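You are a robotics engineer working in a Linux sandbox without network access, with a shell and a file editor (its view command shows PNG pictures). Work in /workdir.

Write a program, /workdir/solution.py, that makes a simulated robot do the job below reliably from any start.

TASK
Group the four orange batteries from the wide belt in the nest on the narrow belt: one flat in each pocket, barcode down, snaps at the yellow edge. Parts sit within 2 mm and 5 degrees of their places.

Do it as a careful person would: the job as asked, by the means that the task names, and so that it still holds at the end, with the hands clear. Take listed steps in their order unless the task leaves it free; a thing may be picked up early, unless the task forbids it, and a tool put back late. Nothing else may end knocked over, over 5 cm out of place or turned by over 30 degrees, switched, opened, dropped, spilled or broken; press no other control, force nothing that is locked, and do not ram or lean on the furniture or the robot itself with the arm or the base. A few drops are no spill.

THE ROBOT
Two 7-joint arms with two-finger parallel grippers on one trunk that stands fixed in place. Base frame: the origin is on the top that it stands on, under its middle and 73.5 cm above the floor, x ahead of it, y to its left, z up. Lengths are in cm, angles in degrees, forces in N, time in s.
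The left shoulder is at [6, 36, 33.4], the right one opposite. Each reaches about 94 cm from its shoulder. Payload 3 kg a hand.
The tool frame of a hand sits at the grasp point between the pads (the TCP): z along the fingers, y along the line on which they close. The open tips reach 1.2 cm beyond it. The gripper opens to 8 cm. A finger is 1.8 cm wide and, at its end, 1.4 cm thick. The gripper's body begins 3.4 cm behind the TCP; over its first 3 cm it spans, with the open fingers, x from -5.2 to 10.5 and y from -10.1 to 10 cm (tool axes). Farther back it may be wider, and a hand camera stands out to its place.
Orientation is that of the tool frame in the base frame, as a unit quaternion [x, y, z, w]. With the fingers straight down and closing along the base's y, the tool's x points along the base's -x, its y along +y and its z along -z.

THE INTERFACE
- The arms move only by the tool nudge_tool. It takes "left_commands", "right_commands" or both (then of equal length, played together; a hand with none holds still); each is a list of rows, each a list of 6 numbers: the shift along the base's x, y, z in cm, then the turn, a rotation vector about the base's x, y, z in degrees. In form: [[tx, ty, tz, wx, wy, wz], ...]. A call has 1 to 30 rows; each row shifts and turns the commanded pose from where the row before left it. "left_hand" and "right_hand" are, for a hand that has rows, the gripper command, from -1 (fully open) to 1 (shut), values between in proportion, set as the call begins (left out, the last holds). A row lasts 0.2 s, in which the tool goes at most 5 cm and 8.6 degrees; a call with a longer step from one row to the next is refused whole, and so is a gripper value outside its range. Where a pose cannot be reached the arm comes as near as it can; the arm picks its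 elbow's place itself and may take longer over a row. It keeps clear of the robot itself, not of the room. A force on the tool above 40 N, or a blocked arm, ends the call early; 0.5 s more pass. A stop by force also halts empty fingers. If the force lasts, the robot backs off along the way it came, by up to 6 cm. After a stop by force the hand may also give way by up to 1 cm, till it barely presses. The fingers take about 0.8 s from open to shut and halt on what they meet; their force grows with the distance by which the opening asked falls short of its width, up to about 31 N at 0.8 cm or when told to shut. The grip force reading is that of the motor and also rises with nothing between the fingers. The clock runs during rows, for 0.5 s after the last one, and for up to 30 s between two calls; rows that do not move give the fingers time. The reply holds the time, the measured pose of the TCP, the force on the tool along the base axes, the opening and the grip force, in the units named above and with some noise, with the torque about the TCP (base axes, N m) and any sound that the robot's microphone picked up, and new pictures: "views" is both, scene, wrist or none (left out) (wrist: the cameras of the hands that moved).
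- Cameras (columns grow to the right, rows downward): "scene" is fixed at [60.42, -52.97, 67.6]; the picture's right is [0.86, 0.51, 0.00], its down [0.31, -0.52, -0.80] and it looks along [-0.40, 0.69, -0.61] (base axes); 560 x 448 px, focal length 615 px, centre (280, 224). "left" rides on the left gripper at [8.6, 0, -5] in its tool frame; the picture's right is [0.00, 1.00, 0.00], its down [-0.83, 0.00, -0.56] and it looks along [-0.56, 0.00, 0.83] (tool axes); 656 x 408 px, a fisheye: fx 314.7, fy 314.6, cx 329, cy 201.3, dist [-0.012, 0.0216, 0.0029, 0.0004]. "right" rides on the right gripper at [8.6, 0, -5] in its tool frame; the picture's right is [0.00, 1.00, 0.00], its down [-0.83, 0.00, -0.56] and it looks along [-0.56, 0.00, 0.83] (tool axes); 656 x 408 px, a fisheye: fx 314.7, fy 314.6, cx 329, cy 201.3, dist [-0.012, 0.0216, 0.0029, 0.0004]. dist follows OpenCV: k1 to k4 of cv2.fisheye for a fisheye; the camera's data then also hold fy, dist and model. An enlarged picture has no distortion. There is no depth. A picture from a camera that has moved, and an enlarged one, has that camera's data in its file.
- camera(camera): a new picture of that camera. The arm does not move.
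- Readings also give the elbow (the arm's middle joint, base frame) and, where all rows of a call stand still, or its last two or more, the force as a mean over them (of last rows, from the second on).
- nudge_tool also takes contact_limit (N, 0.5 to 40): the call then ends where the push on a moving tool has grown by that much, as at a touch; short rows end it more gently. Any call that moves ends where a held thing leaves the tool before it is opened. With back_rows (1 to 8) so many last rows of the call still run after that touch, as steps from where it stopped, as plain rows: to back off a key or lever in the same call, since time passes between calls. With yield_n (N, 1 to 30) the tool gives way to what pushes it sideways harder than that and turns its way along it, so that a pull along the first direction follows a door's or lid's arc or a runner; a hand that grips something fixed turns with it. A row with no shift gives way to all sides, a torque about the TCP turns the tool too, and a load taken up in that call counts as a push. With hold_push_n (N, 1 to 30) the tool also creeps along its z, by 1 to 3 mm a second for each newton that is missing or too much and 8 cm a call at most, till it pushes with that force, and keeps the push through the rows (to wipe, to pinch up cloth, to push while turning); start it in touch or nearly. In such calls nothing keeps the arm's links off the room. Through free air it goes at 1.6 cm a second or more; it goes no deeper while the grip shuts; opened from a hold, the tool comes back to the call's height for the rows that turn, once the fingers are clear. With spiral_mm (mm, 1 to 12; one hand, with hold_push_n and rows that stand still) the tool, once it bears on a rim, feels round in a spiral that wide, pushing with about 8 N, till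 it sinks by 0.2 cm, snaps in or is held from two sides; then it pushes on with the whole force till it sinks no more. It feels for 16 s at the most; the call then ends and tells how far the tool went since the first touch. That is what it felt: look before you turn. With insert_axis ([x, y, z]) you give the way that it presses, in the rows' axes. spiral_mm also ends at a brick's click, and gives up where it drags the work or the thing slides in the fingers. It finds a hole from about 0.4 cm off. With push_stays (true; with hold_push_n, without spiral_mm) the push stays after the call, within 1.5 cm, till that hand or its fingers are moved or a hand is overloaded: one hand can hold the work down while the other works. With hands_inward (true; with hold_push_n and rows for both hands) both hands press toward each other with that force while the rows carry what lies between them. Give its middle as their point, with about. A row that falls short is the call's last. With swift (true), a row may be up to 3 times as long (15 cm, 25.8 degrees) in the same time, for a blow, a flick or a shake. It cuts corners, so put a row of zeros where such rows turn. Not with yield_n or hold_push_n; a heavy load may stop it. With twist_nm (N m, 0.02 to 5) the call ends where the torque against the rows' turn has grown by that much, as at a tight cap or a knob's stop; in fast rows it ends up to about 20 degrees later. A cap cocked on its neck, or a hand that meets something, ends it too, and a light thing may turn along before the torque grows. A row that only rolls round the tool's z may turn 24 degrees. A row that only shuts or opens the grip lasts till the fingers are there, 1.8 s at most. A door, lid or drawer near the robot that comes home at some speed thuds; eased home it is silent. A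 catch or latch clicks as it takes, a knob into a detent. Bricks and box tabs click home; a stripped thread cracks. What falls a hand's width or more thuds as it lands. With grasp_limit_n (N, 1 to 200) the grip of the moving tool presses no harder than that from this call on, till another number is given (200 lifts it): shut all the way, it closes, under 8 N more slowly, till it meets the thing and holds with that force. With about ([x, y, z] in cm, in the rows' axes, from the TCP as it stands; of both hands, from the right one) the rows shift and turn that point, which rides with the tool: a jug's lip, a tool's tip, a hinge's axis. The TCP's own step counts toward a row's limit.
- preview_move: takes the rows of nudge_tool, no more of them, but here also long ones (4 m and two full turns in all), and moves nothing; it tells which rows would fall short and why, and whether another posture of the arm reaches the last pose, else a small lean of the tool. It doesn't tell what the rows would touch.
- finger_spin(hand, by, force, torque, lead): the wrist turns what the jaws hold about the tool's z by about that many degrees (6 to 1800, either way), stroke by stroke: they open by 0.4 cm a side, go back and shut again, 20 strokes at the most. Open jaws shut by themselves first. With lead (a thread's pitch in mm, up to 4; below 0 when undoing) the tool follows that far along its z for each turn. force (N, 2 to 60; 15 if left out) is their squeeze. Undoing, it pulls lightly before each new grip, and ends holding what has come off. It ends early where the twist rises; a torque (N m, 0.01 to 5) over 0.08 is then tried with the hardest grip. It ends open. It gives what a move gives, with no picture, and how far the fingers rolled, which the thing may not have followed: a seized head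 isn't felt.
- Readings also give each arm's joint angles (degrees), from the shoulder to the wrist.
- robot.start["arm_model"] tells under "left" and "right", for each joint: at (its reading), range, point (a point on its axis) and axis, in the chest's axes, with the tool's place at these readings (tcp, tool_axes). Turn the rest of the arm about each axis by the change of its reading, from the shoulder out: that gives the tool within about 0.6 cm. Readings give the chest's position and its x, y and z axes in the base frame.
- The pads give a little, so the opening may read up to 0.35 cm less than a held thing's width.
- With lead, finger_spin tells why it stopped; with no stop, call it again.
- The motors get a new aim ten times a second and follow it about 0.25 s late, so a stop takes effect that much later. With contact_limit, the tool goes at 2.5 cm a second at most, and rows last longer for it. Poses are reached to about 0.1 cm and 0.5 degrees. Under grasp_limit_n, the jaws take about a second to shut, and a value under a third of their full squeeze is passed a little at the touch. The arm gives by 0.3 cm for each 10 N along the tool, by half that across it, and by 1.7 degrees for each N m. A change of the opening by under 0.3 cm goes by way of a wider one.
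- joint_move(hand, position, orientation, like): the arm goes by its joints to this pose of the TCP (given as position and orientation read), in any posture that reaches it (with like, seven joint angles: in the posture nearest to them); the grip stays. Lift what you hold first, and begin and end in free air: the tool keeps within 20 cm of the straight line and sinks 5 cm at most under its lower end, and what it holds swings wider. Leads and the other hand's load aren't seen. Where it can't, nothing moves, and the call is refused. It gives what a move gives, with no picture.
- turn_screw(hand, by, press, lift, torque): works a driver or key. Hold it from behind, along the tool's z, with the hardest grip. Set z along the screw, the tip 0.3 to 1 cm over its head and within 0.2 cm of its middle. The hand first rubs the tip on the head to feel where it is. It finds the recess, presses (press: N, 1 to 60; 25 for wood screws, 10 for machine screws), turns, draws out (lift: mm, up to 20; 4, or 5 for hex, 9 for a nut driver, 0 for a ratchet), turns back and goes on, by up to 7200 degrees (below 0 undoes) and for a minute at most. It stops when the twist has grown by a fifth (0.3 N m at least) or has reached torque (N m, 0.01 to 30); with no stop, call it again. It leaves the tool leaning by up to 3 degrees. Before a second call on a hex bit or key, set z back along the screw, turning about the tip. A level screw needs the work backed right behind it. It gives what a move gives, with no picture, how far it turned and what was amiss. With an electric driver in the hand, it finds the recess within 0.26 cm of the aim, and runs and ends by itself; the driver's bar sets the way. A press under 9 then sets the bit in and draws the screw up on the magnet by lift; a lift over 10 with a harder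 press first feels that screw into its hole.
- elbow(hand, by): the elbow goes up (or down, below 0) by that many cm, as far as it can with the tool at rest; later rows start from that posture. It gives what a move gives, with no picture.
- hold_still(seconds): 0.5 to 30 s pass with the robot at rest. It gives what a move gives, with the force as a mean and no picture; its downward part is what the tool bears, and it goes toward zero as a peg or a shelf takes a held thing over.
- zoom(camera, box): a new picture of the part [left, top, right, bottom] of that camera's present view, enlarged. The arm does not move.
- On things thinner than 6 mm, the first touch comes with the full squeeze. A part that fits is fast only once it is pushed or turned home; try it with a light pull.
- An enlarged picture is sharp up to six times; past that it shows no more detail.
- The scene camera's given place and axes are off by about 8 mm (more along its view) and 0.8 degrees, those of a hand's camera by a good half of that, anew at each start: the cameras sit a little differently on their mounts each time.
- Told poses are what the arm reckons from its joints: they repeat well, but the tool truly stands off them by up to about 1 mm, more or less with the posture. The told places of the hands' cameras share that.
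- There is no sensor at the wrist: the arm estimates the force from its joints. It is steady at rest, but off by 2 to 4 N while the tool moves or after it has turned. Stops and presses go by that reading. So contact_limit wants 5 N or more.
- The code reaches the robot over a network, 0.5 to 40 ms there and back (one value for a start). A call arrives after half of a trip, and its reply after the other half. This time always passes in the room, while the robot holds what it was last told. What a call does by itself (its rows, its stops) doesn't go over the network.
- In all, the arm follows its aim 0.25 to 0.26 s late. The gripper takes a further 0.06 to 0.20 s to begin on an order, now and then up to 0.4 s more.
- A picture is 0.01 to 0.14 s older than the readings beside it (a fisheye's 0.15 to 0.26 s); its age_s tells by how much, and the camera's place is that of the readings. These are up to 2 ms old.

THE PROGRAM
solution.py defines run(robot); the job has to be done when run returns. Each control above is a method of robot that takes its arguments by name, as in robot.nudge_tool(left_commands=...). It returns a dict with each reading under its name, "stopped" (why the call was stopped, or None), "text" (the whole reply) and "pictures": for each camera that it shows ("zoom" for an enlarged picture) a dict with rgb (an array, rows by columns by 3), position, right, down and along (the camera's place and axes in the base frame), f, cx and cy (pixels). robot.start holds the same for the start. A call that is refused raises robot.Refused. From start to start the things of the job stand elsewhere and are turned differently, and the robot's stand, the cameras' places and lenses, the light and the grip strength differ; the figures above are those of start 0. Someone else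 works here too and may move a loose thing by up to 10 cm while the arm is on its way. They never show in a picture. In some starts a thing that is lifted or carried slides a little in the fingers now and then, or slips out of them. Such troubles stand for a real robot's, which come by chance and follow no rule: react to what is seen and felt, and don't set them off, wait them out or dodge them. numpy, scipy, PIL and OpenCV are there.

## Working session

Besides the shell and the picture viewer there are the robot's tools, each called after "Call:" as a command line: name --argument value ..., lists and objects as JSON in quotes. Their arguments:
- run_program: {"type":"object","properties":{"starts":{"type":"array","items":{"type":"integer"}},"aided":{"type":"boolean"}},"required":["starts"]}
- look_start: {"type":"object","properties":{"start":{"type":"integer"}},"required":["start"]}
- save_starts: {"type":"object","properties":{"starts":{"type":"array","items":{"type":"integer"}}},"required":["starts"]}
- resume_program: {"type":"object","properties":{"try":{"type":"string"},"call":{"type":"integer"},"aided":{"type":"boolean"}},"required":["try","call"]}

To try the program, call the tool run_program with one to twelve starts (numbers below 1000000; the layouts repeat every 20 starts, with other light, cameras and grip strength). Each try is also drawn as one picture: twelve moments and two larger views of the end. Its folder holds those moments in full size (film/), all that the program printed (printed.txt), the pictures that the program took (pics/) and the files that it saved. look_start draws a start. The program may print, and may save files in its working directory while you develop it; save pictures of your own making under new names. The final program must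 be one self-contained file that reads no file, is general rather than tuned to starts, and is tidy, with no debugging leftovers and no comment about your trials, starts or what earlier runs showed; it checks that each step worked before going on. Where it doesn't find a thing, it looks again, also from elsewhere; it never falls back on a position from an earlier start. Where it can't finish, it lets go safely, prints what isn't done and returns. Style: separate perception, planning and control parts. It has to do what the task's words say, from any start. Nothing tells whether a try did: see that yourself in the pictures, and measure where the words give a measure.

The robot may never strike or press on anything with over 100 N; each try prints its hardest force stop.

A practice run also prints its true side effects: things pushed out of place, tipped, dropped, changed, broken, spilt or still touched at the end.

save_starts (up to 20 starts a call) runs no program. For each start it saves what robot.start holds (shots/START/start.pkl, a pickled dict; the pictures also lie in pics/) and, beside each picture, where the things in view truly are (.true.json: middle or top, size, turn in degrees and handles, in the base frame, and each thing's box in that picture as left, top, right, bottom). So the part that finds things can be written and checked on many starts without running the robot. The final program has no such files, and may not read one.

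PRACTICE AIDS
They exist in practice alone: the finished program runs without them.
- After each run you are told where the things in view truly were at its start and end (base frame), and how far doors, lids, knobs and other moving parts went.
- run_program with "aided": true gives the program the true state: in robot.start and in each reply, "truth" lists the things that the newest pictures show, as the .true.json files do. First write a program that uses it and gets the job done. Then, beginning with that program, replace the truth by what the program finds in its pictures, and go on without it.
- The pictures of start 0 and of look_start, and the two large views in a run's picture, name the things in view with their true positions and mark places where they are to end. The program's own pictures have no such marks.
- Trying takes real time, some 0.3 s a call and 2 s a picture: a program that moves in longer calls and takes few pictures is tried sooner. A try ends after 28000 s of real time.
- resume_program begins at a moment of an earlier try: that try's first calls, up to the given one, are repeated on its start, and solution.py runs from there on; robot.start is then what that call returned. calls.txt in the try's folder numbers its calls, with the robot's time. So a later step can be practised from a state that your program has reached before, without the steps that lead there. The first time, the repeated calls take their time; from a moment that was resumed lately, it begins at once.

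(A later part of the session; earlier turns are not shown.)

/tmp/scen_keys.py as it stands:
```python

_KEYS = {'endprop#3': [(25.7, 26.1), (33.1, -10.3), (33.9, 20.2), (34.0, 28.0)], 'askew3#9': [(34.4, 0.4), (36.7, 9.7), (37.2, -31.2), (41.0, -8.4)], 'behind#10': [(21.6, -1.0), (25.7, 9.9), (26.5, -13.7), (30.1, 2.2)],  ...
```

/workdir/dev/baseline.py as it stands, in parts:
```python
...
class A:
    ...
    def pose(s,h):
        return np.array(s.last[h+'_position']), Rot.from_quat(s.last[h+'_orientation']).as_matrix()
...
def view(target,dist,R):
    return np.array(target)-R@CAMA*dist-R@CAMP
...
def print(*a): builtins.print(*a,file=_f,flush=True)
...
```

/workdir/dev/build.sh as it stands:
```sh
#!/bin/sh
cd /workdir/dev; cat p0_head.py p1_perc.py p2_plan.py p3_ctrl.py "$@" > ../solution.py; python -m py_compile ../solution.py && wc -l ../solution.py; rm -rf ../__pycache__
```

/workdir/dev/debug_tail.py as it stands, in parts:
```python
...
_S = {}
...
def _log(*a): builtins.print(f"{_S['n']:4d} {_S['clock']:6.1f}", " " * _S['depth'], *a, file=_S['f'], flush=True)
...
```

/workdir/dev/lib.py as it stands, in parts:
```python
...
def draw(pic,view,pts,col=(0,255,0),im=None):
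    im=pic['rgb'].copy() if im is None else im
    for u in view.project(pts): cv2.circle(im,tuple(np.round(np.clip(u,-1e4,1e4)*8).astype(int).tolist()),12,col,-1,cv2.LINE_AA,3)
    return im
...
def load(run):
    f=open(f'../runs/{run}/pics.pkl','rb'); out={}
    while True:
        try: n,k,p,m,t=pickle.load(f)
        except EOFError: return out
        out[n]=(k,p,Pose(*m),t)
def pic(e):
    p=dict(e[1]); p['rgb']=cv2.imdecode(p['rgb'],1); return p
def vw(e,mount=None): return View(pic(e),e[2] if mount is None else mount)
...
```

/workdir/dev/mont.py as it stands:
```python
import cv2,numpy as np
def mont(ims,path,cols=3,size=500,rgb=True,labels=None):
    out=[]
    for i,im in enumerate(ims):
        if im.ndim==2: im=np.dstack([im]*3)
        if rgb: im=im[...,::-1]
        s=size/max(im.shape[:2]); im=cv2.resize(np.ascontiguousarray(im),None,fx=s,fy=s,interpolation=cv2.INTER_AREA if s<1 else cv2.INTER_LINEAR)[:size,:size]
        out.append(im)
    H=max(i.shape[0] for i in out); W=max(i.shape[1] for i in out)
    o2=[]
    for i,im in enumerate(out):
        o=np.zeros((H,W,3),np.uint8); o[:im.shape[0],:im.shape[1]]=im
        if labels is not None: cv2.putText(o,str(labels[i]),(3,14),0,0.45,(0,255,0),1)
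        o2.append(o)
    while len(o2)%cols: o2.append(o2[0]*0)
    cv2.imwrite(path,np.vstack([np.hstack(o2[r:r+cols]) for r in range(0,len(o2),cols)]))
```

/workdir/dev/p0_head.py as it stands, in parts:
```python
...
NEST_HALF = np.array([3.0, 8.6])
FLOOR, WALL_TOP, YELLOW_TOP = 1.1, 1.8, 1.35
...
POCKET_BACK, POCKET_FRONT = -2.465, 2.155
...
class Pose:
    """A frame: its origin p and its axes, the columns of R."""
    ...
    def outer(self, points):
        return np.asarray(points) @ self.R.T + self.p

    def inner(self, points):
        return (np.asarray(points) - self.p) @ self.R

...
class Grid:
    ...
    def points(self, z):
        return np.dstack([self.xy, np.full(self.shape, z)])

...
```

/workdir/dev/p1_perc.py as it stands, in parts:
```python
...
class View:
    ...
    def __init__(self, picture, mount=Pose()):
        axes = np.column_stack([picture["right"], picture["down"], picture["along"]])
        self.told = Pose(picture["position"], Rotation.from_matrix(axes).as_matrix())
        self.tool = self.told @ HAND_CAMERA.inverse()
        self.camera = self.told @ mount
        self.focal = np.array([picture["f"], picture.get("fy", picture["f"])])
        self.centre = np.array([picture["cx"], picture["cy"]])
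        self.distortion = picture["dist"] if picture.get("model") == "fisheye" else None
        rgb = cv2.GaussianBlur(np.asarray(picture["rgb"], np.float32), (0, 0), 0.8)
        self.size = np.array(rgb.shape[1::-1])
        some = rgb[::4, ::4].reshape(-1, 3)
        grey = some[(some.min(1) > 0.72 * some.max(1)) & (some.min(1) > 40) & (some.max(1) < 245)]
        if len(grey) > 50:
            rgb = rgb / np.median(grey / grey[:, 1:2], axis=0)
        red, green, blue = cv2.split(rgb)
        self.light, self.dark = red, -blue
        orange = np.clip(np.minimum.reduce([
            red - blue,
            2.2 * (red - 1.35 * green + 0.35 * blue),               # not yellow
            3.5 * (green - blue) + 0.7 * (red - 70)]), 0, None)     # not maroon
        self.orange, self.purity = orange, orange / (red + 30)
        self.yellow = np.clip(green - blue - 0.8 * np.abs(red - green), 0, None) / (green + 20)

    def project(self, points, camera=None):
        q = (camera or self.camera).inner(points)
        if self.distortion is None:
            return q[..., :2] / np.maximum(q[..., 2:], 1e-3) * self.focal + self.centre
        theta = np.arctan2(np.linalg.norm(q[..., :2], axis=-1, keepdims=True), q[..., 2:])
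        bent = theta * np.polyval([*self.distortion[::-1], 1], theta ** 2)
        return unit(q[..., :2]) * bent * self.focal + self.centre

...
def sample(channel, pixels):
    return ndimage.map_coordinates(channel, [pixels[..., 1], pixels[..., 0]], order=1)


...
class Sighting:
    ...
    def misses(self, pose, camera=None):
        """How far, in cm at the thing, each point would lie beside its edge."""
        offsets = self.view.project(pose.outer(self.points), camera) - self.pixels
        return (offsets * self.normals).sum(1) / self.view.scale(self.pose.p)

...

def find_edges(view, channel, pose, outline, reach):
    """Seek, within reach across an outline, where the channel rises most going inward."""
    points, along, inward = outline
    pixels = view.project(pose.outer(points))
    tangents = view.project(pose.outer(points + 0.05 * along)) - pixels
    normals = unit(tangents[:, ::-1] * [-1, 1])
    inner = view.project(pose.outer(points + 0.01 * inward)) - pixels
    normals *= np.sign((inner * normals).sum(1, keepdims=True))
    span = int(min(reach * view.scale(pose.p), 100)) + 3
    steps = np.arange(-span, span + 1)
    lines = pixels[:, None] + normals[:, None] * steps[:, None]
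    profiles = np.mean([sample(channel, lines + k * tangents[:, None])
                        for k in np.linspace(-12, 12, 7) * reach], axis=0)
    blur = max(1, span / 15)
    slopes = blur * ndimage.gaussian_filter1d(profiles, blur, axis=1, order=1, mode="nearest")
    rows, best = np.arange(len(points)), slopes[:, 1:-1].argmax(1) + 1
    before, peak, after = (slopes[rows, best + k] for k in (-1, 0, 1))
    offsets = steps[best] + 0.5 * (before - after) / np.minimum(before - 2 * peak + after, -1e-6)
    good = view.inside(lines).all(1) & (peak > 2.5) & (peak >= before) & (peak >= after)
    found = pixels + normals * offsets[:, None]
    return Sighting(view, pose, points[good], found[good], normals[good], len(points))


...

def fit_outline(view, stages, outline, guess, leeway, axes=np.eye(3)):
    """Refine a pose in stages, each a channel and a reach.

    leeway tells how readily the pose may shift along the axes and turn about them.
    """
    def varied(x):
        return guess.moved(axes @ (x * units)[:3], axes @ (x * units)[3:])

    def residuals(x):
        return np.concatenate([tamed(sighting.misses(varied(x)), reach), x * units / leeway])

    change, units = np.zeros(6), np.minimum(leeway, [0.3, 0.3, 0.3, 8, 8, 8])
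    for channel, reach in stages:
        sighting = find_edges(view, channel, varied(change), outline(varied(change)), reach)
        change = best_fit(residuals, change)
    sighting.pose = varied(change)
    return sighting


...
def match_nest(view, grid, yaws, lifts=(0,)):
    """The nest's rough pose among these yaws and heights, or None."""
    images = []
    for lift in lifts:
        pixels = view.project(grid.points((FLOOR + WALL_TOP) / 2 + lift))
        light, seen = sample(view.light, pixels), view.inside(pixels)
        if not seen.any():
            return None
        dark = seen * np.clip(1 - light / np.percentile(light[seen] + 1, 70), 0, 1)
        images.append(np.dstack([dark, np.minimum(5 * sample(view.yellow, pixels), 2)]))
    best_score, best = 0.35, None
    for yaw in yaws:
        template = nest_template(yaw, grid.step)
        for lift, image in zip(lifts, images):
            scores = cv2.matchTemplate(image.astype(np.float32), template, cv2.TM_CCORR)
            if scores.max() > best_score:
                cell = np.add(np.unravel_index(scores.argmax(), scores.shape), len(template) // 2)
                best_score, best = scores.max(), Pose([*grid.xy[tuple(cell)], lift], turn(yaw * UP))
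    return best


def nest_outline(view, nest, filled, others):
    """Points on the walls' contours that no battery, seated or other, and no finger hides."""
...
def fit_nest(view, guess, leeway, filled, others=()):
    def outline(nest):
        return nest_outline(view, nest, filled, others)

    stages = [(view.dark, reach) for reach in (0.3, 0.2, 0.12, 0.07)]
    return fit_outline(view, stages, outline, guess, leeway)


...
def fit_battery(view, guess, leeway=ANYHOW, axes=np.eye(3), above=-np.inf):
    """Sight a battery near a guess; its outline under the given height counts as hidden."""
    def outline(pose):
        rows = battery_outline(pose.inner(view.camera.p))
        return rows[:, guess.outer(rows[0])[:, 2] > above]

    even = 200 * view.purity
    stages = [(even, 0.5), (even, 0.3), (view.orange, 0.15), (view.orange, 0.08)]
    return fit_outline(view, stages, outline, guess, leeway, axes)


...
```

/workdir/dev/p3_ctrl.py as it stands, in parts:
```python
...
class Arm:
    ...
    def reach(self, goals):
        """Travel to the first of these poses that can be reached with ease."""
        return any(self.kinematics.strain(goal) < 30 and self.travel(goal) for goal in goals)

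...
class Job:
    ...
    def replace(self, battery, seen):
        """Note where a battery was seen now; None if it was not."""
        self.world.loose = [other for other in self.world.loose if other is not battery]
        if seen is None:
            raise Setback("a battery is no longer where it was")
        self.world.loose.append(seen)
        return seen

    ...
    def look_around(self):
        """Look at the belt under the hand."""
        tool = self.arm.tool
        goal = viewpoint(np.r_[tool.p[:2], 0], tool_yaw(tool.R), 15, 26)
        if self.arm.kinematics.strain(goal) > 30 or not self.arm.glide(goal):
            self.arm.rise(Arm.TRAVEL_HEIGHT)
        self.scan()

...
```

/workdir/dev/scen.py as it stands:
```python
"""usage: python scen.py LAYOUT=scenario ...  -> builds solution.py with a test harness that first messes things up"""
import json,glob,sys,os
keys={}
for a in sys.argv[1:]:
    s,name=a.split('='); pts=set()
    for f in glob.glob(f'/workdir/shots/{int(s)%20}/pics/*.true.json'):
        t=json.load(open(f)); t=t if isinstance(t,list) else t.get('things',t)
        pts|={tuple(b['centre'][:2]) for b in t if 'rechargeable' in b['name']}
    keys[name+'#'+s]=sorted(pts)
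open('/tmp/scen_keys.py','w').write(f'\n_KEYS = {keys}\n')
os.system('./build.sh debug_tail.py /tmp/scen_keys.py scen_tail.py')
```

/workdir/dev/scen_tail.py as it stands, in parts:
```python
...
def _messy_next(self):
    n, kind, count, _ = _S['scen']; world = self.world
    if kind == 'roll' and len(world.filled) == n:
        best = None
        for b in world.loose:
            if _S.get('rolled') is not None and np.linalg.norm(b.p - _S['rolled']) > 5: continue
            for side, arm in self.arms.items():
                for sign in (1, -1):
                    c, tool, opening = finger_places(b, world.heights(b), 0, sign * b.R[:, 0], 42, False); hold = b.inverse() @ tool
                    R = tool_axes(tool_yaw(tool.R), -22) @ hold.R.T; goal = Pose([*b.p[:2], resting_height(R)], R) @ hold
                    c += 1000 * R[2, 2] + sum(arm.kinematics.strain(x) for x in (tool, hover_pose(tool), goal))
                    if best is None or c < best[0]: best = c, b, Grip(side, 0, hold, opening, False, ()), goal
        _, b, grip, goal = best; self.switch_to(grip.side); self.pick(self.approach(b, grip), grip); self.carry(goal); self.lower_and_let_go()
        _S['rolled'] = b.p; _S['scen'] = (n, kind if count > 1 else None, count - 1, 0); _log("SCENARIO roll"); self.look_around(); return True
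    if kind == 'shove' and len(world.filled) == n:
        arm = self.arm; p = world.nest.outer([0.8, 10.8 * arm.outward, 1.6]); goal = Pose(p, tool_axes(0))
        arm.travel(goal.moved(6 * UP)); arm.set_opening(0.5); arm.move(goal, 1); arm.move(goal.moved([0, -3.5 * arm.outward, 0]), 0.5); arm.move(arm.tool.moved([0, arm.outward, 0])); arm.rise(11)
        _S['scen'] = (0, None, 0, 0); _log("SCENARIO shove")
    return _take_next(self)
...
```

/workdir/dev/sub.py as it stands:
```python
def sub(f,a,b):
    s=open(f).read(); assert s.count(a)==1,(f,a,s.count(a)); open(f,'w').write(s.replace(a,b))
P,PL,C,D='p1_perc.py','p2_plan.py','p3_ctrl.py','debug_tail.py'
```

View /tmp/m.png

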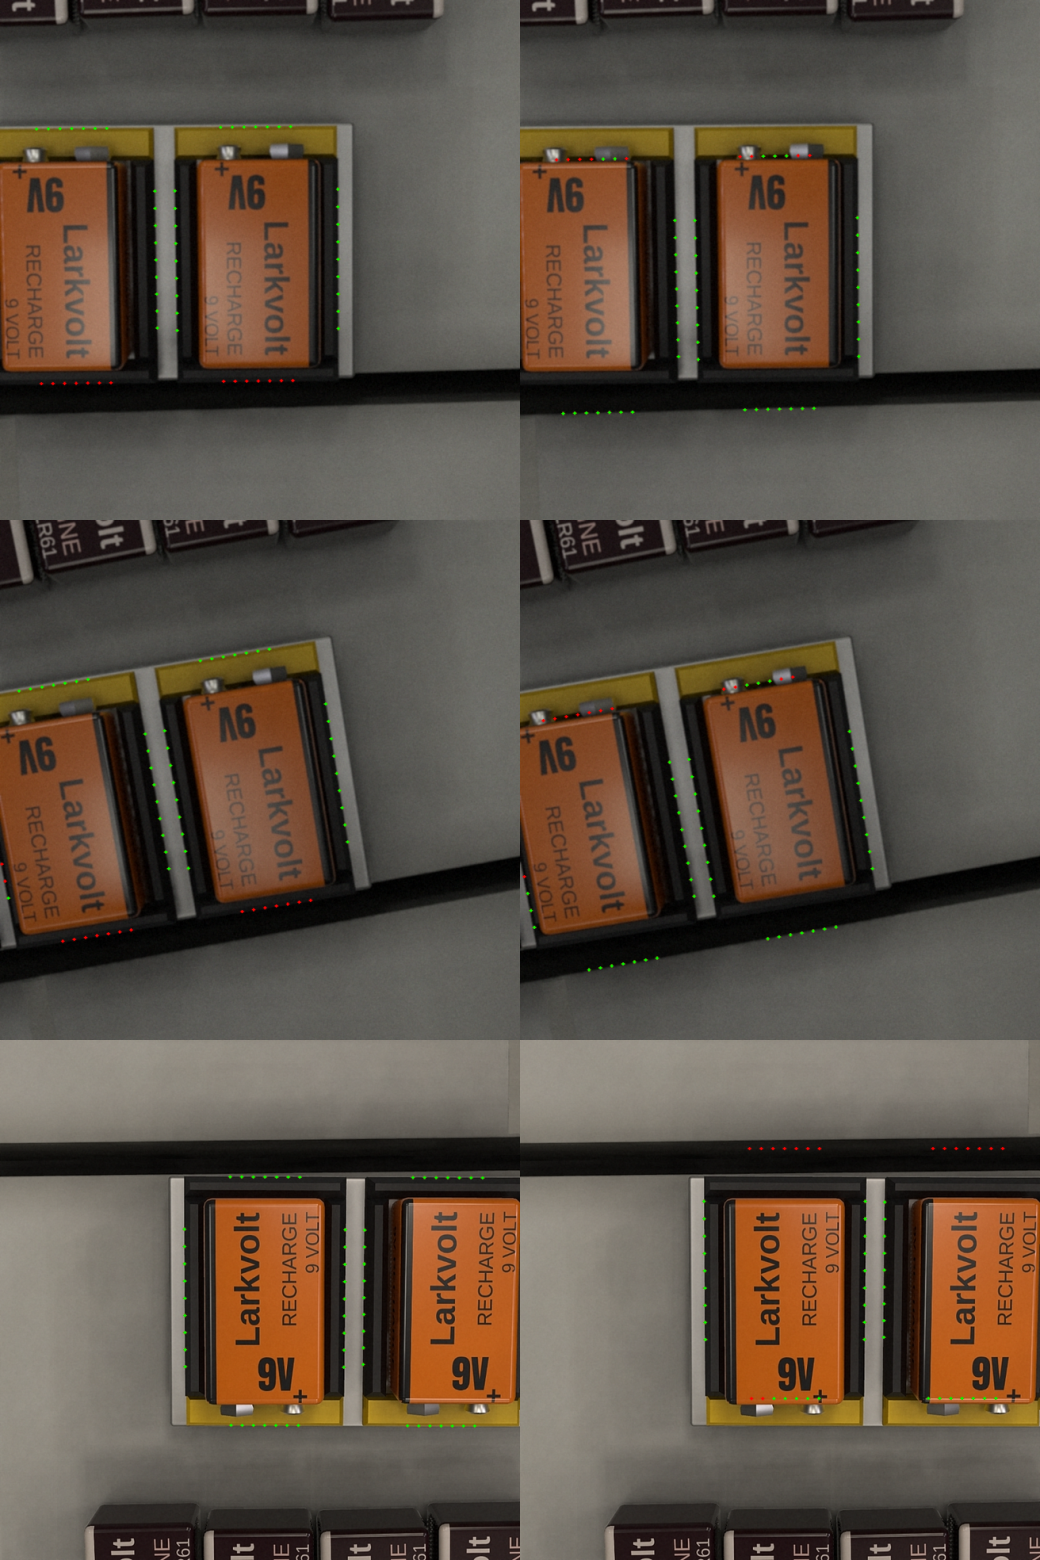

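```bash
cd /workdir/dev; cat > t_tr2.py <<'E'
from lib import *
S=pickle.load(open('/tmp/tr.pkl','rb'))
rng=np.random.default_rng(0)
def spill(view,nest):
    beyond = nest.outer([[NEST_HALF[0] + 0.2, y, YELLOW_TOP] for y in np.linspace(-8, 8, 33)])
    return np.mean(sample(view.yellow, view.project(beyond)) > 0.15)
out=[]
for r,n,insp,p,m,prior,tn,filled,others in S[int(sys.argv[1])::2]:
    e=(None,p,Pose(*m)); v=vw(e); others=[Pose(*o) for o in others]; tn=Pose(*tn)
    for amp in (0.05,0.7):
        g=tn@Pose([*rng.uniform(-amp,amp,2),0]); C=[]
        for x,y in itertools.product((0,-0.4,0.4),repeat=2):
            s=fit_nest(v,g@Pose([x,y,0]),(1,1,0.02,0.05,0.05,0.3),filled,others)
            C.append((*tn.inner(s.pose.p)[:2],s.quality,s.sought,spill(v,s.pose)))
        out.append((r,n,insp,amp,np.array(C)))
pickle.dump(out,open(f'/tmp/tr_out{sys.argv[1]}.pkl','wb'))
E
(OMP_NUM_THREADS=1 python t_tr2.py 0 & OMP_NUM_THREADS=1 python t_tr2.py 1; wait); cat > t_tr3.py <<'E'
import pickle,numpy as np
np.set_printoptions(precision=2,suppress=True,linewidth=160)
O=pickle.load(open('/tmp/tr_out0.pkl','rb'))+pickle.load(open('/tmp/tr_out1.pkl','rb'))
good=np.vstack([C[np.hypot(C[:,0],C[:,1])<0.2] for *_,C in O]); print('good spill',np.percentile(good[:,4],[50,90,99,99.9,100]),'q',np.percentile(good[:,2],[0,1,5,50]))
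for name,lim in (('old',9),('spill',0.07)):
  for amp in (0.05,0.7):
    bad=[];none=0;N=0
    for r,n,insp,a,C in O:
        if a!=amp: continue
        N+=1;best=None
        for c in C:
            if c[4]>lim: continue
            if best is None or c[2]>best[2]+0.05: best=c
        if best is None or best[2]<0.55: none+=1
        elif np.hypot(*best[:2])>0.22: bad.append((r,n,insp,best))
    print(name,amp,N,'none',none,'bad',len(bad)); [print('   ',*b) for b in bad[:8]]
E
python t_tr3.py
```

```text
good spill [0.   0.   0.03 0.03 0.03] q [0.53 0.64 0.79 0.98]
old 0.05 643 none 0 bad 4
    012_start25 162 False [ 0.64  0.02  0.91 55.    0.  ]
    014_start0 86 False [ 0.66 -0.01  0.72 89.    0.  ]
    015_start15 55 False [ 0.1   0.23  0.69 74.    0.  ]
    015_start15 243 True [ 0.33 -0.05  0.85 55.    0.  ]
old 0.7 643 none 1 bad 19
    011_start0 81 False [  0.68   0.06   0.86 101.     0.  ]
    011_start0 147 True [ 0.59  0.05  0.75 55.    0.  ]
    014_start0 84 False [  0.57  -0.     0.68 115.     0.  ]
    014_start1 75 True [ 0.05  0.22  0.81 96.    0.  ]
    014_start5 178 True [ 0.27  0.06  0.91 55.    0.  ]
    015_start13 197 True [-0.04  0.48  0.69 55.    0.  ]
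    011_start0 54 False [-0.05 -0.85  0.6  77.    0.  ]
    011_start0 88 True [ -0.02  -0.87   0.6  107.     0.  ]
spill 0.05 643 none 0 bad 4
    012_start25 162 False [ 0.64  0.02  0.91 55.    0.  ]
    014_start0 86 False [ 0.66 -0.01  0.72 89.    0.  ]
    015_start15 55 False [ 0.1   0.23  0.69 74.    0.  ]
    015_start15 243 True [ 0.33 -0.05  0.85 55.    0.  ]
spill 0.7 643 none 1 bad 18
    011_start0 81 False [  0.68   0.06   0.86 101.     0.  ]
    011_start0 147 True [ 0.59  0.05  0.75 55.    0.  ]
    014_start0 84 False [  0.57  -0.     0.68 115.     0.  ]
    014_start1 75 True [ 0.05  0.22  0.81 96.    0.  ]
    014_start5 178 True [ 0.27  0.06  0.91 55.    0.  ]
    015_start13 197 True [-0.04  0.48  0.69 55.    0.  ]
    011_start0 54 False [-0.05 -0.85  0.6  77.    0.  ]
    011_start0 88 True [ -0.02  -0.87   0.6  107.     0.  ]
```

```bash
cd /workdir/dev; cat > t_tr.py <<'E'
from lib import *
S=pickle.load(open('/tmp/tr.pkl','rb'))
O=pickle.load(open('/tmp/tr_out0.pkl','rb'))+pickle.load(open('/tmp/tr_out1.pkl','rb'))
ims=[]
want={('012_start25',162):0.64,('014_start0',86):0.66,('011_start0',81):0.68,('015_start15',243):0.33}
for r,n,insp,p,m,prior,tn,filled,others in S:
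    if (r,n) in want:
        e=(None,p,Pose(*m)); v=vw(e); others=[Pose(*o) for o in others]
        for x in (0,want[r,n]):
            s=fit_nest(v,Pose(*tn)@Pose([x,0,0]),(1,1,0.02,0.05,0.05,0.3),filled,others)
            print(r,n,x,s.pose.p,round(s.quality,2),s.sought)
            im=draw(pic(e),v,s.pose.outer(nest_outline(v,s.pose,filled,others)[0]),(255,0,0))
            ims.append(draw(None,v,s.pose.outer(s.points[np.abs(s.misses(s.pose))<0.04]),im=im))
mont(ims,'/tmp/m.png',4,450)
E
python t_tr.py
```

```text
011_start0 81 0 [53.74 -0.44 -0.  ] 0.85 82
011_start0 81 0.68 [54.48 -0.44 -0.  ] 0.86 101
012_start25 162 0 [ 63.75 -10.28  -0.01] 0.84 51
012_start25 162 0.64 [ 64.44 -10.28  -0.01] 0.91 55
014_start0 86 0 [53.75 -0.51 -0.05] 0.67 72
014_start0 86 0.66 [54.46 -0.51 -0.06] 0.72 89
015_start15 243 0 [63.7   6.85  0.01] 0.75 55
015_start15 243 0.33 [63.93  6.85 -0.01] 0.85 55
```

View /tmp/m.png

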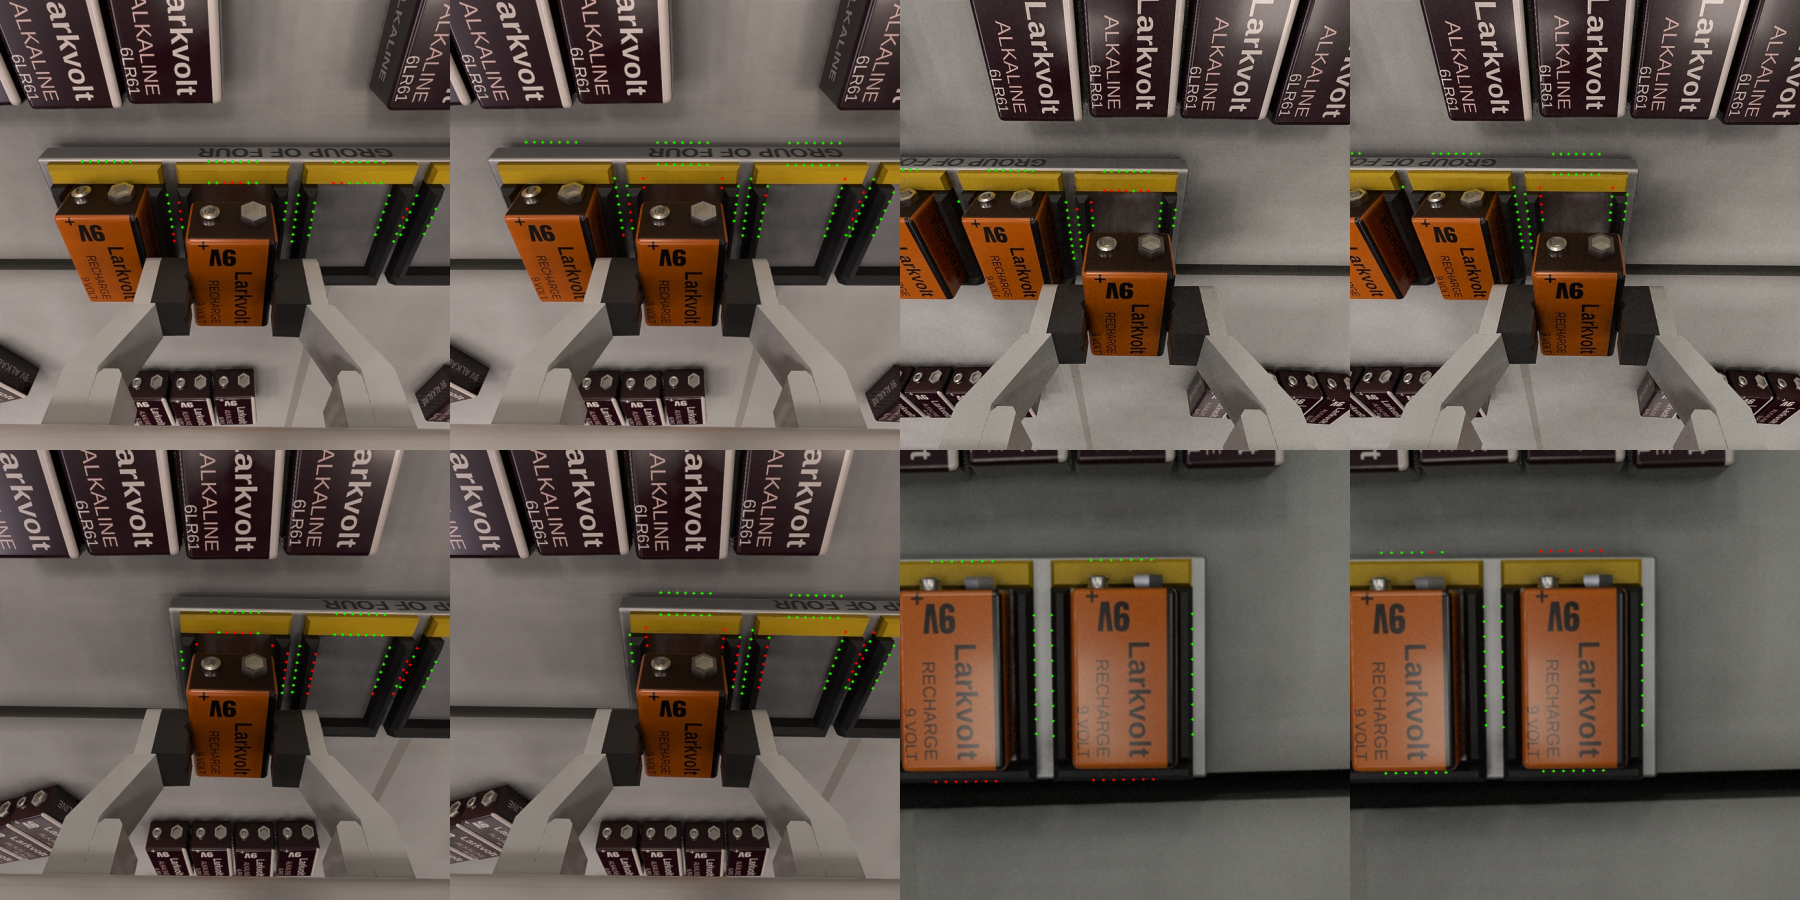

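```bash
cd /workdir/dev; cp p1_perc.py /tmp/p1_old.py; python - <<'E'
from sub import *
sub(P,'''        self.yellow = np.clip(green - blue - 0.8 * np.abs(red - green), 0, None) / (green + 20)
''','''        self.yellow = np.clip(green - blue - 0.8 * np.abs(red - green), 0, None)
        self.yellow_purity = self.yellow / (green + 20)
''')
sub(P,"np.minimum(5 * sample(view.yellow, pixels), 2)","np.minimum(5 * sample(view.yellow_purity, pixels), 2)")
sub(P,'''def find_edges(view, channel, pose, outline, reach):
    """Seek, within reach across an outline, where the channel rises most going inward."""''',
'''def find_edges(view, colour, pose, outline, reach):
    """Seek, within reach across an outline, where the thing's colour rises most going inward."""''')
sub(P,"np.mean([sample(channel, lines + k * tangents[:, None])","np.mean([colour(points, lines + k * tangents[:, None], reach)")
sub(P,'''def fit_outline(view, stages, outline, guess, leeway, axes=np.eye(3)):
    """Refine a pose in stages, each a channel and a reach.
''','''def fit_outline(view, outline, colour, reaches, guess, leeway, axes=np.eye(3)):
    """Refine a pose, seeking its outline within ever shorter reaches.
''')
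sub(P,'''    for channel, reach in stages:
        sighting = find_edges(view, channel, varied''','''    for reach in reaches:
        sighting = find_edges(view, colour, varied''')
sub(P,'''    stages = [(view.dark, reach) for reach in (0.3, 0.2, 0.12, 0.07)]
    return fit_outline(view, stages, outline, guess, leeway)
''','''    def colour(points, pixels, _):
        on_yellow = points[:, :1] >= POCKET_FRONT
        return np.where(on_yellow, sample(view.yellow, pixels), sample(view.dark, pixels))

    return fit_outline(view, outline, colour, (0.3, 0.2, 0.12, 0.07), guess, leeway)
''')
sub(P,'''    even = 200 * view.purity
    stages = [(even, 0.5), (even, 0.3), (view.orange, 0.15), (view.orange, 0.08)]
    return fit_outline(view, stages, outline, guess, leeway, axes)
''','''    def colour(_, pixels, reach):           # purity ignores shading, but is less exact
        return 200 * sample(view.purity, pixels) if reach > 0.2 else sample(view.orange, pixels)

    return fit_outline(view, outline, colour, (0.5, 0.3, 0.15, 0.08), guess, leeway, axes)
''')
E
cp /tmp/tr_out0.pkl /tmp/old_out0.pkl; cp /tmp/tr_out1.pkl /tmp/old_out1.pkl
sed -i 's/view.yellow,/view.yellow_purity,/' t_tr2.py
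(OMP_NUM_THREADS=1 python t_tr2.py 0 & OMP_NUM_THREADS=1 python t_tr2.py 1; wait); python t_tr3.py; python - <<'E'
import pickle,numpy as np
np.set_printoptions(precision=3,suppress=True)
ld=lambda n:pickle.load(open(f'/tmp/{n}_out0.pkl','rb'))+pickle.load(open(f'/tmp/{n}_out1.pkl','rb'))
A,B=ld('old'),ld('tr')
for insp in (False,True):
    D=np.array([b[4][0,:3]-a[4][0,:3] for a,b in zip(A,B) if a[3]==0.05 and a[2]==insp]); print(insp,len(D),D.mean(0),D.std(0),D.min(0),D.max(0))
    for X in (A,B):
        D=np.array([a[4][0,:3] for a in X if a[3]==0.05 and a[2]==insp]); print('  vs truth',D.mean(0),D.std(0))
E
```

```text
good spill [0.   0.   0.03 0.03 0.03] q [0.49 0.65 0.81 0.97]
old 0.05 643 none 0 bad 1
    015_start15 55 False [ 0.11  0.23  0.76 74.    0.  ]
old 0.7 643 none 1 bad 11
    011_start0 147 True [ 0.59  0.05  0.75 55.    0.  ]
    014_start1 75 True [ 0.06  0.22  0.81 96.    0.  ]
    015_start13 197 True [-0.04  0.48  0.69 55.    0.  ]
    011_start0 54 False [-0.05 -0.85  0.6  77.    0.  ]
    011_start0 88 True [ -0.01  -0.87   0.58 106.     0.  ]
    011_start0 150 True [ 0.24  0.12  0.73 78.    0.  ]
    014_start3 933 False [-0.01 -0.9   0.72 50.    0.  ]
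    015_start13 200 True [-0.03  0.5   0.72 87.    0.  ]
spill 0.05 643 none 0 bad 1
    015_start15 55 False [ 0.11  0.23  0.76 74.    0.  ]
spill 0.7 643 none 1 bad 11
    011_start0 147 True [ 0.59  0.05  0.75 55.    0.  ]
    014_start1 75 True [ 0.06  0.22  0.81 96.    0.  ]
    015_start13 197 True [-0.04  0.48  0.69 55.    0.  ]
    011_start0 54 False [-0.05 -0.85  0.6  77.    0.  ]
    011_start0 88 True [ -0.01  -0.87   0.58 106.     0.  ]
    011_start0 150 True [ 0.24  0.12  0.73 78.    0.  ]
    014_start3 933 False [-0.01 -0.9   0.72 50.    0.  ]
    015_start13 200 True [-0.03  0.5   0.72 87.    0.  ]
False 345 [-0.004  0.    -0.001] [0.008 0.001 0.046] [-0.034 -0.005 -0.241] [0.005 0.008 0.146]
  vs truth [0.008 0.003 0.944] [0.055 0.059 0.074]
  vs truth [0.003 0.003 0.943] [0.054 0.059 0.067]
True 298 [0.004 0.    0.   ] [0.002 0.001 0.002] [-0.001 -0.002  0.   ] [0.01  0.003 0.018]
  vs truth [0.003 0.002 0.976] [0.056 0.061 0.036]
  vs truth [0.006 0.002 0.977] [0.056 0.061 0.036]
```

```bash
cd /workdir/dev; sed -i 's/product((0,-0.4,0.4),repeat=2):/product((0,-0.35,0.35,-0.7,0.7),repeat=2):\n            if C and max(c[2] for c in C)>0.95: break/' t_tr2.py
time (OMP_NUM_THREADS=1 python t_tr2.py 0 & OMP_NUM_THREADS=1 python t_tr2.py 1; wait); python t_tr3.py | grep -v ^spill | head -12
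```

```text
good spill [0.   0.   0.03 0.03 0.33] q [0.5  0.64 0.78 0.92]
old 0.05 643 none 0 bad 2
    012_start27 138 False [ 0.07  0.94  0.79 47.    0.  ]
    015_start15 55 False [ 0.11  0.23  0.76 74.    0.  ]
old 0.7 643 none 0 bad 1
    015_start15 352 True [-0.07  0.68  1.   55.    0.  ]
    012_start27 138 False [ 0.07  0.94  0.79 47.    0.  ]
    015_start15 55 False [ 0.11  0.23  0.76 74.    0.  ]
    015_start15 352 True [-0.07  0.68  1.   55.    0.  ]
real	3m2.661s
user	5m42.676s
sys	0m1.303s
```

```bash
cd /workdir/dev; python - <<'E'
s=open('scen_tail.py').read()
s=s.replace("if _S.get('rolled') is not None and np.linalg.norm(b.p - _S['rolled']) > 5: continue","if b.R[2, 2] > min(x.R[2, 2] for x in world.loose) + 0.3: continue")
s=s.replace("_S['scen'] = (n, kind if count > 1 else None, count - 1, 0); _log(\"SCENARIO roll\"); self.look_around(); return True","_log(\"SCENARIO roll\"); self.look_around(); return True")
s=s.replace("    if kind == 'roll' and len(world.filled) == n:\n","    if kind == 'roll' and min(x.R[2, 2] for x in world.loose) < 1.3 - count: _S['scen'] = (0, None, 0, 0); kind = None; _log('SCENARIO DONE')\n    if kind == 'roll' and len(world.filled) == n:\n")
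open('scen_tail.py','w').write(s)
E
python scen.py 14=flipped 7=flipped 2=flipped 15=shove
```

```text
1655 ../solution.py
```

Call:
run_program --starts '[14,7,2,15]' --aided true

```text
start 14: the program ran to its end; ended at 300 s after 250 calls; force stops 0; side effects: none; picture: runs/016_start14/film.png
truly, at the start (base frame, cm): rechargeable battery middle [40.4, -11.0, 0.9], turned -22.0 degrees; rechargeable battery middle [28.8, -21.1, 0.9], turned -146.0 degrees; rechargeable battery middle [25.8, 16.4, 0.9], turned 127.0 degrees; rechargeable battery middle [31.1, -5.5, 0.9], turned 46.0 degrees; block battery middle [46.2, 11.4, 0.9], turned 114.0 degrees; block battery middle [44.9, 13.9, 0.9], turned 113.0 degrees; block battery middle [66.4, 13.5, 0.9], turned 91.0 degrees; block battery middle [43.9, 16.5, 0.9], turned 115.0 degrees; block battery middle [66.2, 6.6, 0.9], turned 91.0 degrees; block battery middle [66.3, 16.3, 0.9], turned 91.0 degrees; block battery middle [66.2, 19.1, 0.9], turned 91.0 degrees; block battery middle [66.3, 3.8, 0.9], turned 92.0 degrees; block battery middle [42.7, 19.0, 0.9], turned 114.0 degrees; block battery middle [42.1, 4.8, 0.9], turned 93.0 degrees; block battery middle [66.2, 1.0, 0.9], turned 91.0 degrees; block battery middle [66.3, 21.9, 0.9], turned 90.0 degrees
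truly, at the end (base frame, cm): rechargeable battery middle [58.8, 0.9, 2.0], turned 90.0 degrees; rechargeable battery middle [58.9, -3.3, 2.0], turned 90.0 degrees; rechargeable battery middle [58.9, -11.8, 2.0], turned 90.0 degrees; rechargeable battery middle [58.8, -7.5, 2.0], turned 90.0 degrees; block battery middle [65.7, 45.3, 0.9], turned 89.0 degrees; block battery middle [65.8, 48.1, 0.9], turned 88.0 degrees; block battery middle [65.8, 50.9, 0.9], turned 88.0 degrees; block battery middle [48.8, 54.3, 0.9], turned 95.0 degrees; block battery middle [45.8, 40.3, 0.9], turned 80.0 degrees; block battery middle [66.0, 53.7, 0.9], turned 89.0 degrees; block battery middle [66.0, 37.7, 0.9], turned 91.0 degrees; block battery middle [43.2, 50.7, 0.9], turned 40.0 degrees; block battery middle [41.5, 46.7, 0.9], turned 125.0 degrees; block battery middle [66.1, 34.9, 0.9], turned 92.0 degrees; block battery middle [45.0, 35.4, 0.9], turned 72.0 degrees; block battery middle [66.2, -33.0, 0.9], turned 89.0 degrees
scenario flipped#14
Done: all four batteries are seated in the nest.

start 7: the program ran to its end; ended at 295 s after 257 calls; force stops 0; side effects: none; picture: runs/016_start7/film.png
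truly, at the start (base frame, cm): rechargeable battery middle [40.3, -2.3, 0.9], turned 130.0 degrees; rechargeable battery middle [34.4, -24.3, 0.9], turned 100.0 degrees; rechargeable battery middle [36.3, 22.7, 0.9], turned -16.0 degrees; rechargeable battery middle [33.6, 9.9, 0.9], turned 44.0 degrees; block battery middle [49.5, 38.1, 0.9], turned 35.0 degrees; block battery middle [47.7, 29.0, 0.9], turned 114.0 degrees; block battery middle [48.9, 26.5, 0.9], turned 115.0 degrees; block battery middle [49.9, 23.8, 0.9], turned 113.0 degrees; block battery middle [71.3, 31.9, 0.9], turned 90.0 degrees; block battery middle [71.2, 29.1, 0.9], turned 91.0 degrees; block battery middle [71.4, -17.4, 0.9], turned 90.0 degrees; block battery middle [71.0, 39.3, 0.9], turned 91.0 degrees; block battery middle [71.5, -20.2, 0.9], turned 90.0 degrees; block battery middle [51.2, 21.4, 0.9], turned 114.0 degrees; block battery middle [71.5, -14.6, 0.9], turned 90.0 degrees; block battery middle [71.2, -23.0, 0.9], turned 89.0 degrees
truly, at the end (base frame, cm): rechargeable battery middle [63.8, 6.6, 2.0], turned 90.0 degrees; rechargeable battery middle [63.8, 10.8, 2.0], turned 90.0 degrees; rechargeable battery middle [63.8, 2.3, 2.0], turned 90.0 degrees; rechargeable battery middle [63.8, -1.9, 2.0], turned 90.0 degrees; block battery middle [49.5, 38.1, 0.9], turned 35.0 degrees; block battery middle [71.0, 47.7, 0.9], turned 91.0 degrees; block battery middle [71.1, 44.9, 0.9], turned 92.0 degrees; block battery middle [71.1, 42.1, 0.9], turned 90.0 degrees; block battery middle [71.0, 39.3, 0.9], turned 91.0 degrees; block battery middle [70.7, 55.3, 0.9], turned 89.0 degrees; block battery middle [44.7, -31.7, 0.9], turned 90.0 degrees; block battery middle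 [47.7, 29.0, 0.9], turned 114.0 degrees; block battery middle [44.8, -28.9, 0.9], turned 90.0 degrees; block battery middle [71.3, 31.9, 0.9], turned 90.0 degrees; block battery middle [48.9, 26.5, 0.9], turned 115.0 degrees; block battery middle [71.2, 29.1, 0.9], turned 91.0 degrees
scenario flipped#7
Done: all four batteries are seated in the nest.

start 2: the program ran to its end; ended at 1169 s after 1046 calls; force stops 0; side effects: none; picture: runs/016_start2/film.png
truly, at the start (base frame, cm): rechargeable battery middle [25.2, -19.2, 0.9], turned -157.0 degrees; rechargeable battery middle [25.2, 31.5, 0.9], turned -174.0 degrees; rechargeable battery middle [24.9, 51.6, 0.9], turned 38.0 degrees; rechargeable battery middle [24.4, 40.4, 0.9], turned 88.0 degrees; grouping nest middle [53.8, 9.5, 0.9], turned 90.0 degrees; block battery middle [61.3, 3.2, 0.9], turned 91.0 degrees; block battery middle [61.3, 0.4, 0.9], turned 90.0 degrees; block battery middle [61.2, 6.0, 0.9], turned 90.0 degrees; block battery middle [61.1, -2.4, 0.9], turned 90.0 degrees; block battery middle [61.4, 13.2, 0.9], turned 91.0 degrees; block battery middle [61.5, -9.6, 0.9], turned 90.0 degrees; block battery middle [61.2, 16.0, 0.9], turned 91.0 degrees; block battery middle [37.9, -3.0, 0.9], turned 84.0 degrees; block battery middle [61.4, -12.4, 0.9], turned 90.0 degrees; block battery middle [37.5, -5.8, 0.9], turned 84.0 degrees; block battery middle [61.3, 18.8, 0.9], turned 92.0 degrees
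truly, at the end (base frame, cm): rechargeable battery middle [53.8, 11.6, 2.0], turned 90.0 degrees; rechargeable battery middle [53.8, 7.3, 2.0], turned 90.0 degrees; rechargeable battery middle [53.9, 15.8, 2.0], turned 90.0 degrees; rechargeable battery middle [53.8, 3.1, 2.0], turned 90.0 degrees; block battery middle [61.1, 47.1, 0.9], turned 90.0 degrees; block battery middle [61.0, 44.3, 0.9], turned 91.0 degrees; block battery middle [61.3, 36.9, 0.9], turned 90.0 degrees; block battery middle [61.2, 34.1, 0.9], turned 91.0 degrees; block battery middle [61.3, 31.3, 0.9], turned 91.0 degrees; block battery middle [40.0, 50.4, 0.9], turned 72.0 degrees; block battery middle [39.5, 43.1, 0.9], turned 35.0 degrees; block battery middle [40.8, 55.3, 0.9], turned 80.0 degrees; block battery middle [61.4, 28.5, 0.9], turned 91.0 degrees; block battery middle [38.9, 31.5, 0.9], turned 115.0 degrees; block battery middle [39.9, 28.9, 0.9], turned 113.0 degrees; block battery middle [41.2, 26.4, 0.9], turned 114.0 degrees
scenario flipped#2
Setback: the arm was stopped while carrying.
Setback: found no way to a battery.
Setback: a battery is out of reach that way.
Done: all four batteries are seated in the nest.

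start 15: the program ran to its end; ended at 408 s after 347 calls; force stops 0; side effects: none; picture: runs/016_start15/film.png
truly, at the start (base frame, cm): rechargeable battery middle [37.2, -17.1, 0.9], turned 87.0 degrees; rechargeable battery middle [41.6, 8.5, 0.9], turned -179.0 degrees; rechargeable battery middle [37.4, 40.1, 0.9], turned 29.0 degrees; rechargeable battery middle [40.4, 25.5, 0.9], turned -41.0 degrees; block battery middle [49.5, 43.1, 0.9], turned 35.0 degrees; block battery middle [47.7, 34.0, 0.9], turned 114.0 degrees; block battery middle [48.9, 31.5, 0.9], turned 115.0 degrees; block battery middle [49.9, 28.8, 0.9], turned 113.0 degrees; block battery middle [51.2, 26.4, 0.9], turned 114.0 degrees; block battery middle [50.0, 50.4, 0.9], turned 72.0 degrees; block battery middle [71.3, 36.9, 0.9], turned 90.0 degrees; block battery middle [71.2, 34.1, 0.9], turned 91.0 degrees; block battery middle [47.0, -11.4, 0.9], turned 84.0 degrees; block battery middle [47.3, -8.6, 0.9], turned 85.0 degrees; block battery middle [71.0, 44.3, 0.9], turned 91.0 degrees; block battery middle [71.3, 31.3, 0.9], turned 91.0 degrees
truly, at the end (base frame, cm): rechargeable battery middle [63.6, 9.0, 2.0], turned 89.0 degrees; rechargeable battery middle [63.7, 13.2, 2.0], turned 89.0 degrees; rechargeable battery middle [63.5, 0.6, 2.0], turned 89.0 degrees; rechargeable battery middle [63.6, 4.8, 2.0], turned 89.0 degrees; block battery middle [49.5, 43.1, 0.9], turned 35.0 degrees; block battery middle [50.0, 50.4, 0.9], turned 72.0 degrees; block battery middle [50.8, 55.3, 0.9], turned 80.0 degrees; block battery middle [47.7, 34.0, 0.9], turned 114.0 degrees; block battery middle [71.0, 44.3, 0.9], turned 91.0 degrees; block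 battery middle [71.1, 47.1, 0.9], turned 90.0 degrees; block battery middle [71.1, 49.9, 0.9], turned 92.0 degrees; block battery middle [48.9, 31.5, 0.9], turned 115.0 degrees; block battery middle [71.0, 52.7, 0.9], turned 91.0 degrees; block battery middle [71.3, 36.9, 0.9], turned 90.0 degrees; block battery middle [49.9, 28.8, 0.9], turned 113.0 degrees; block battery middle [46.5, 61.7, 0.9], turned 125.0 degrees
scenario shove#15
Setback: a battery slipped out of the fingers.
Setback: a battery is no longer where it was.
Setback: a battery slipped out of the fingers.
Setback: a battery slipped out of the fingers.
Setback: the nest is no longer where it was.
Done: all four batteries are seated in the nest.
```

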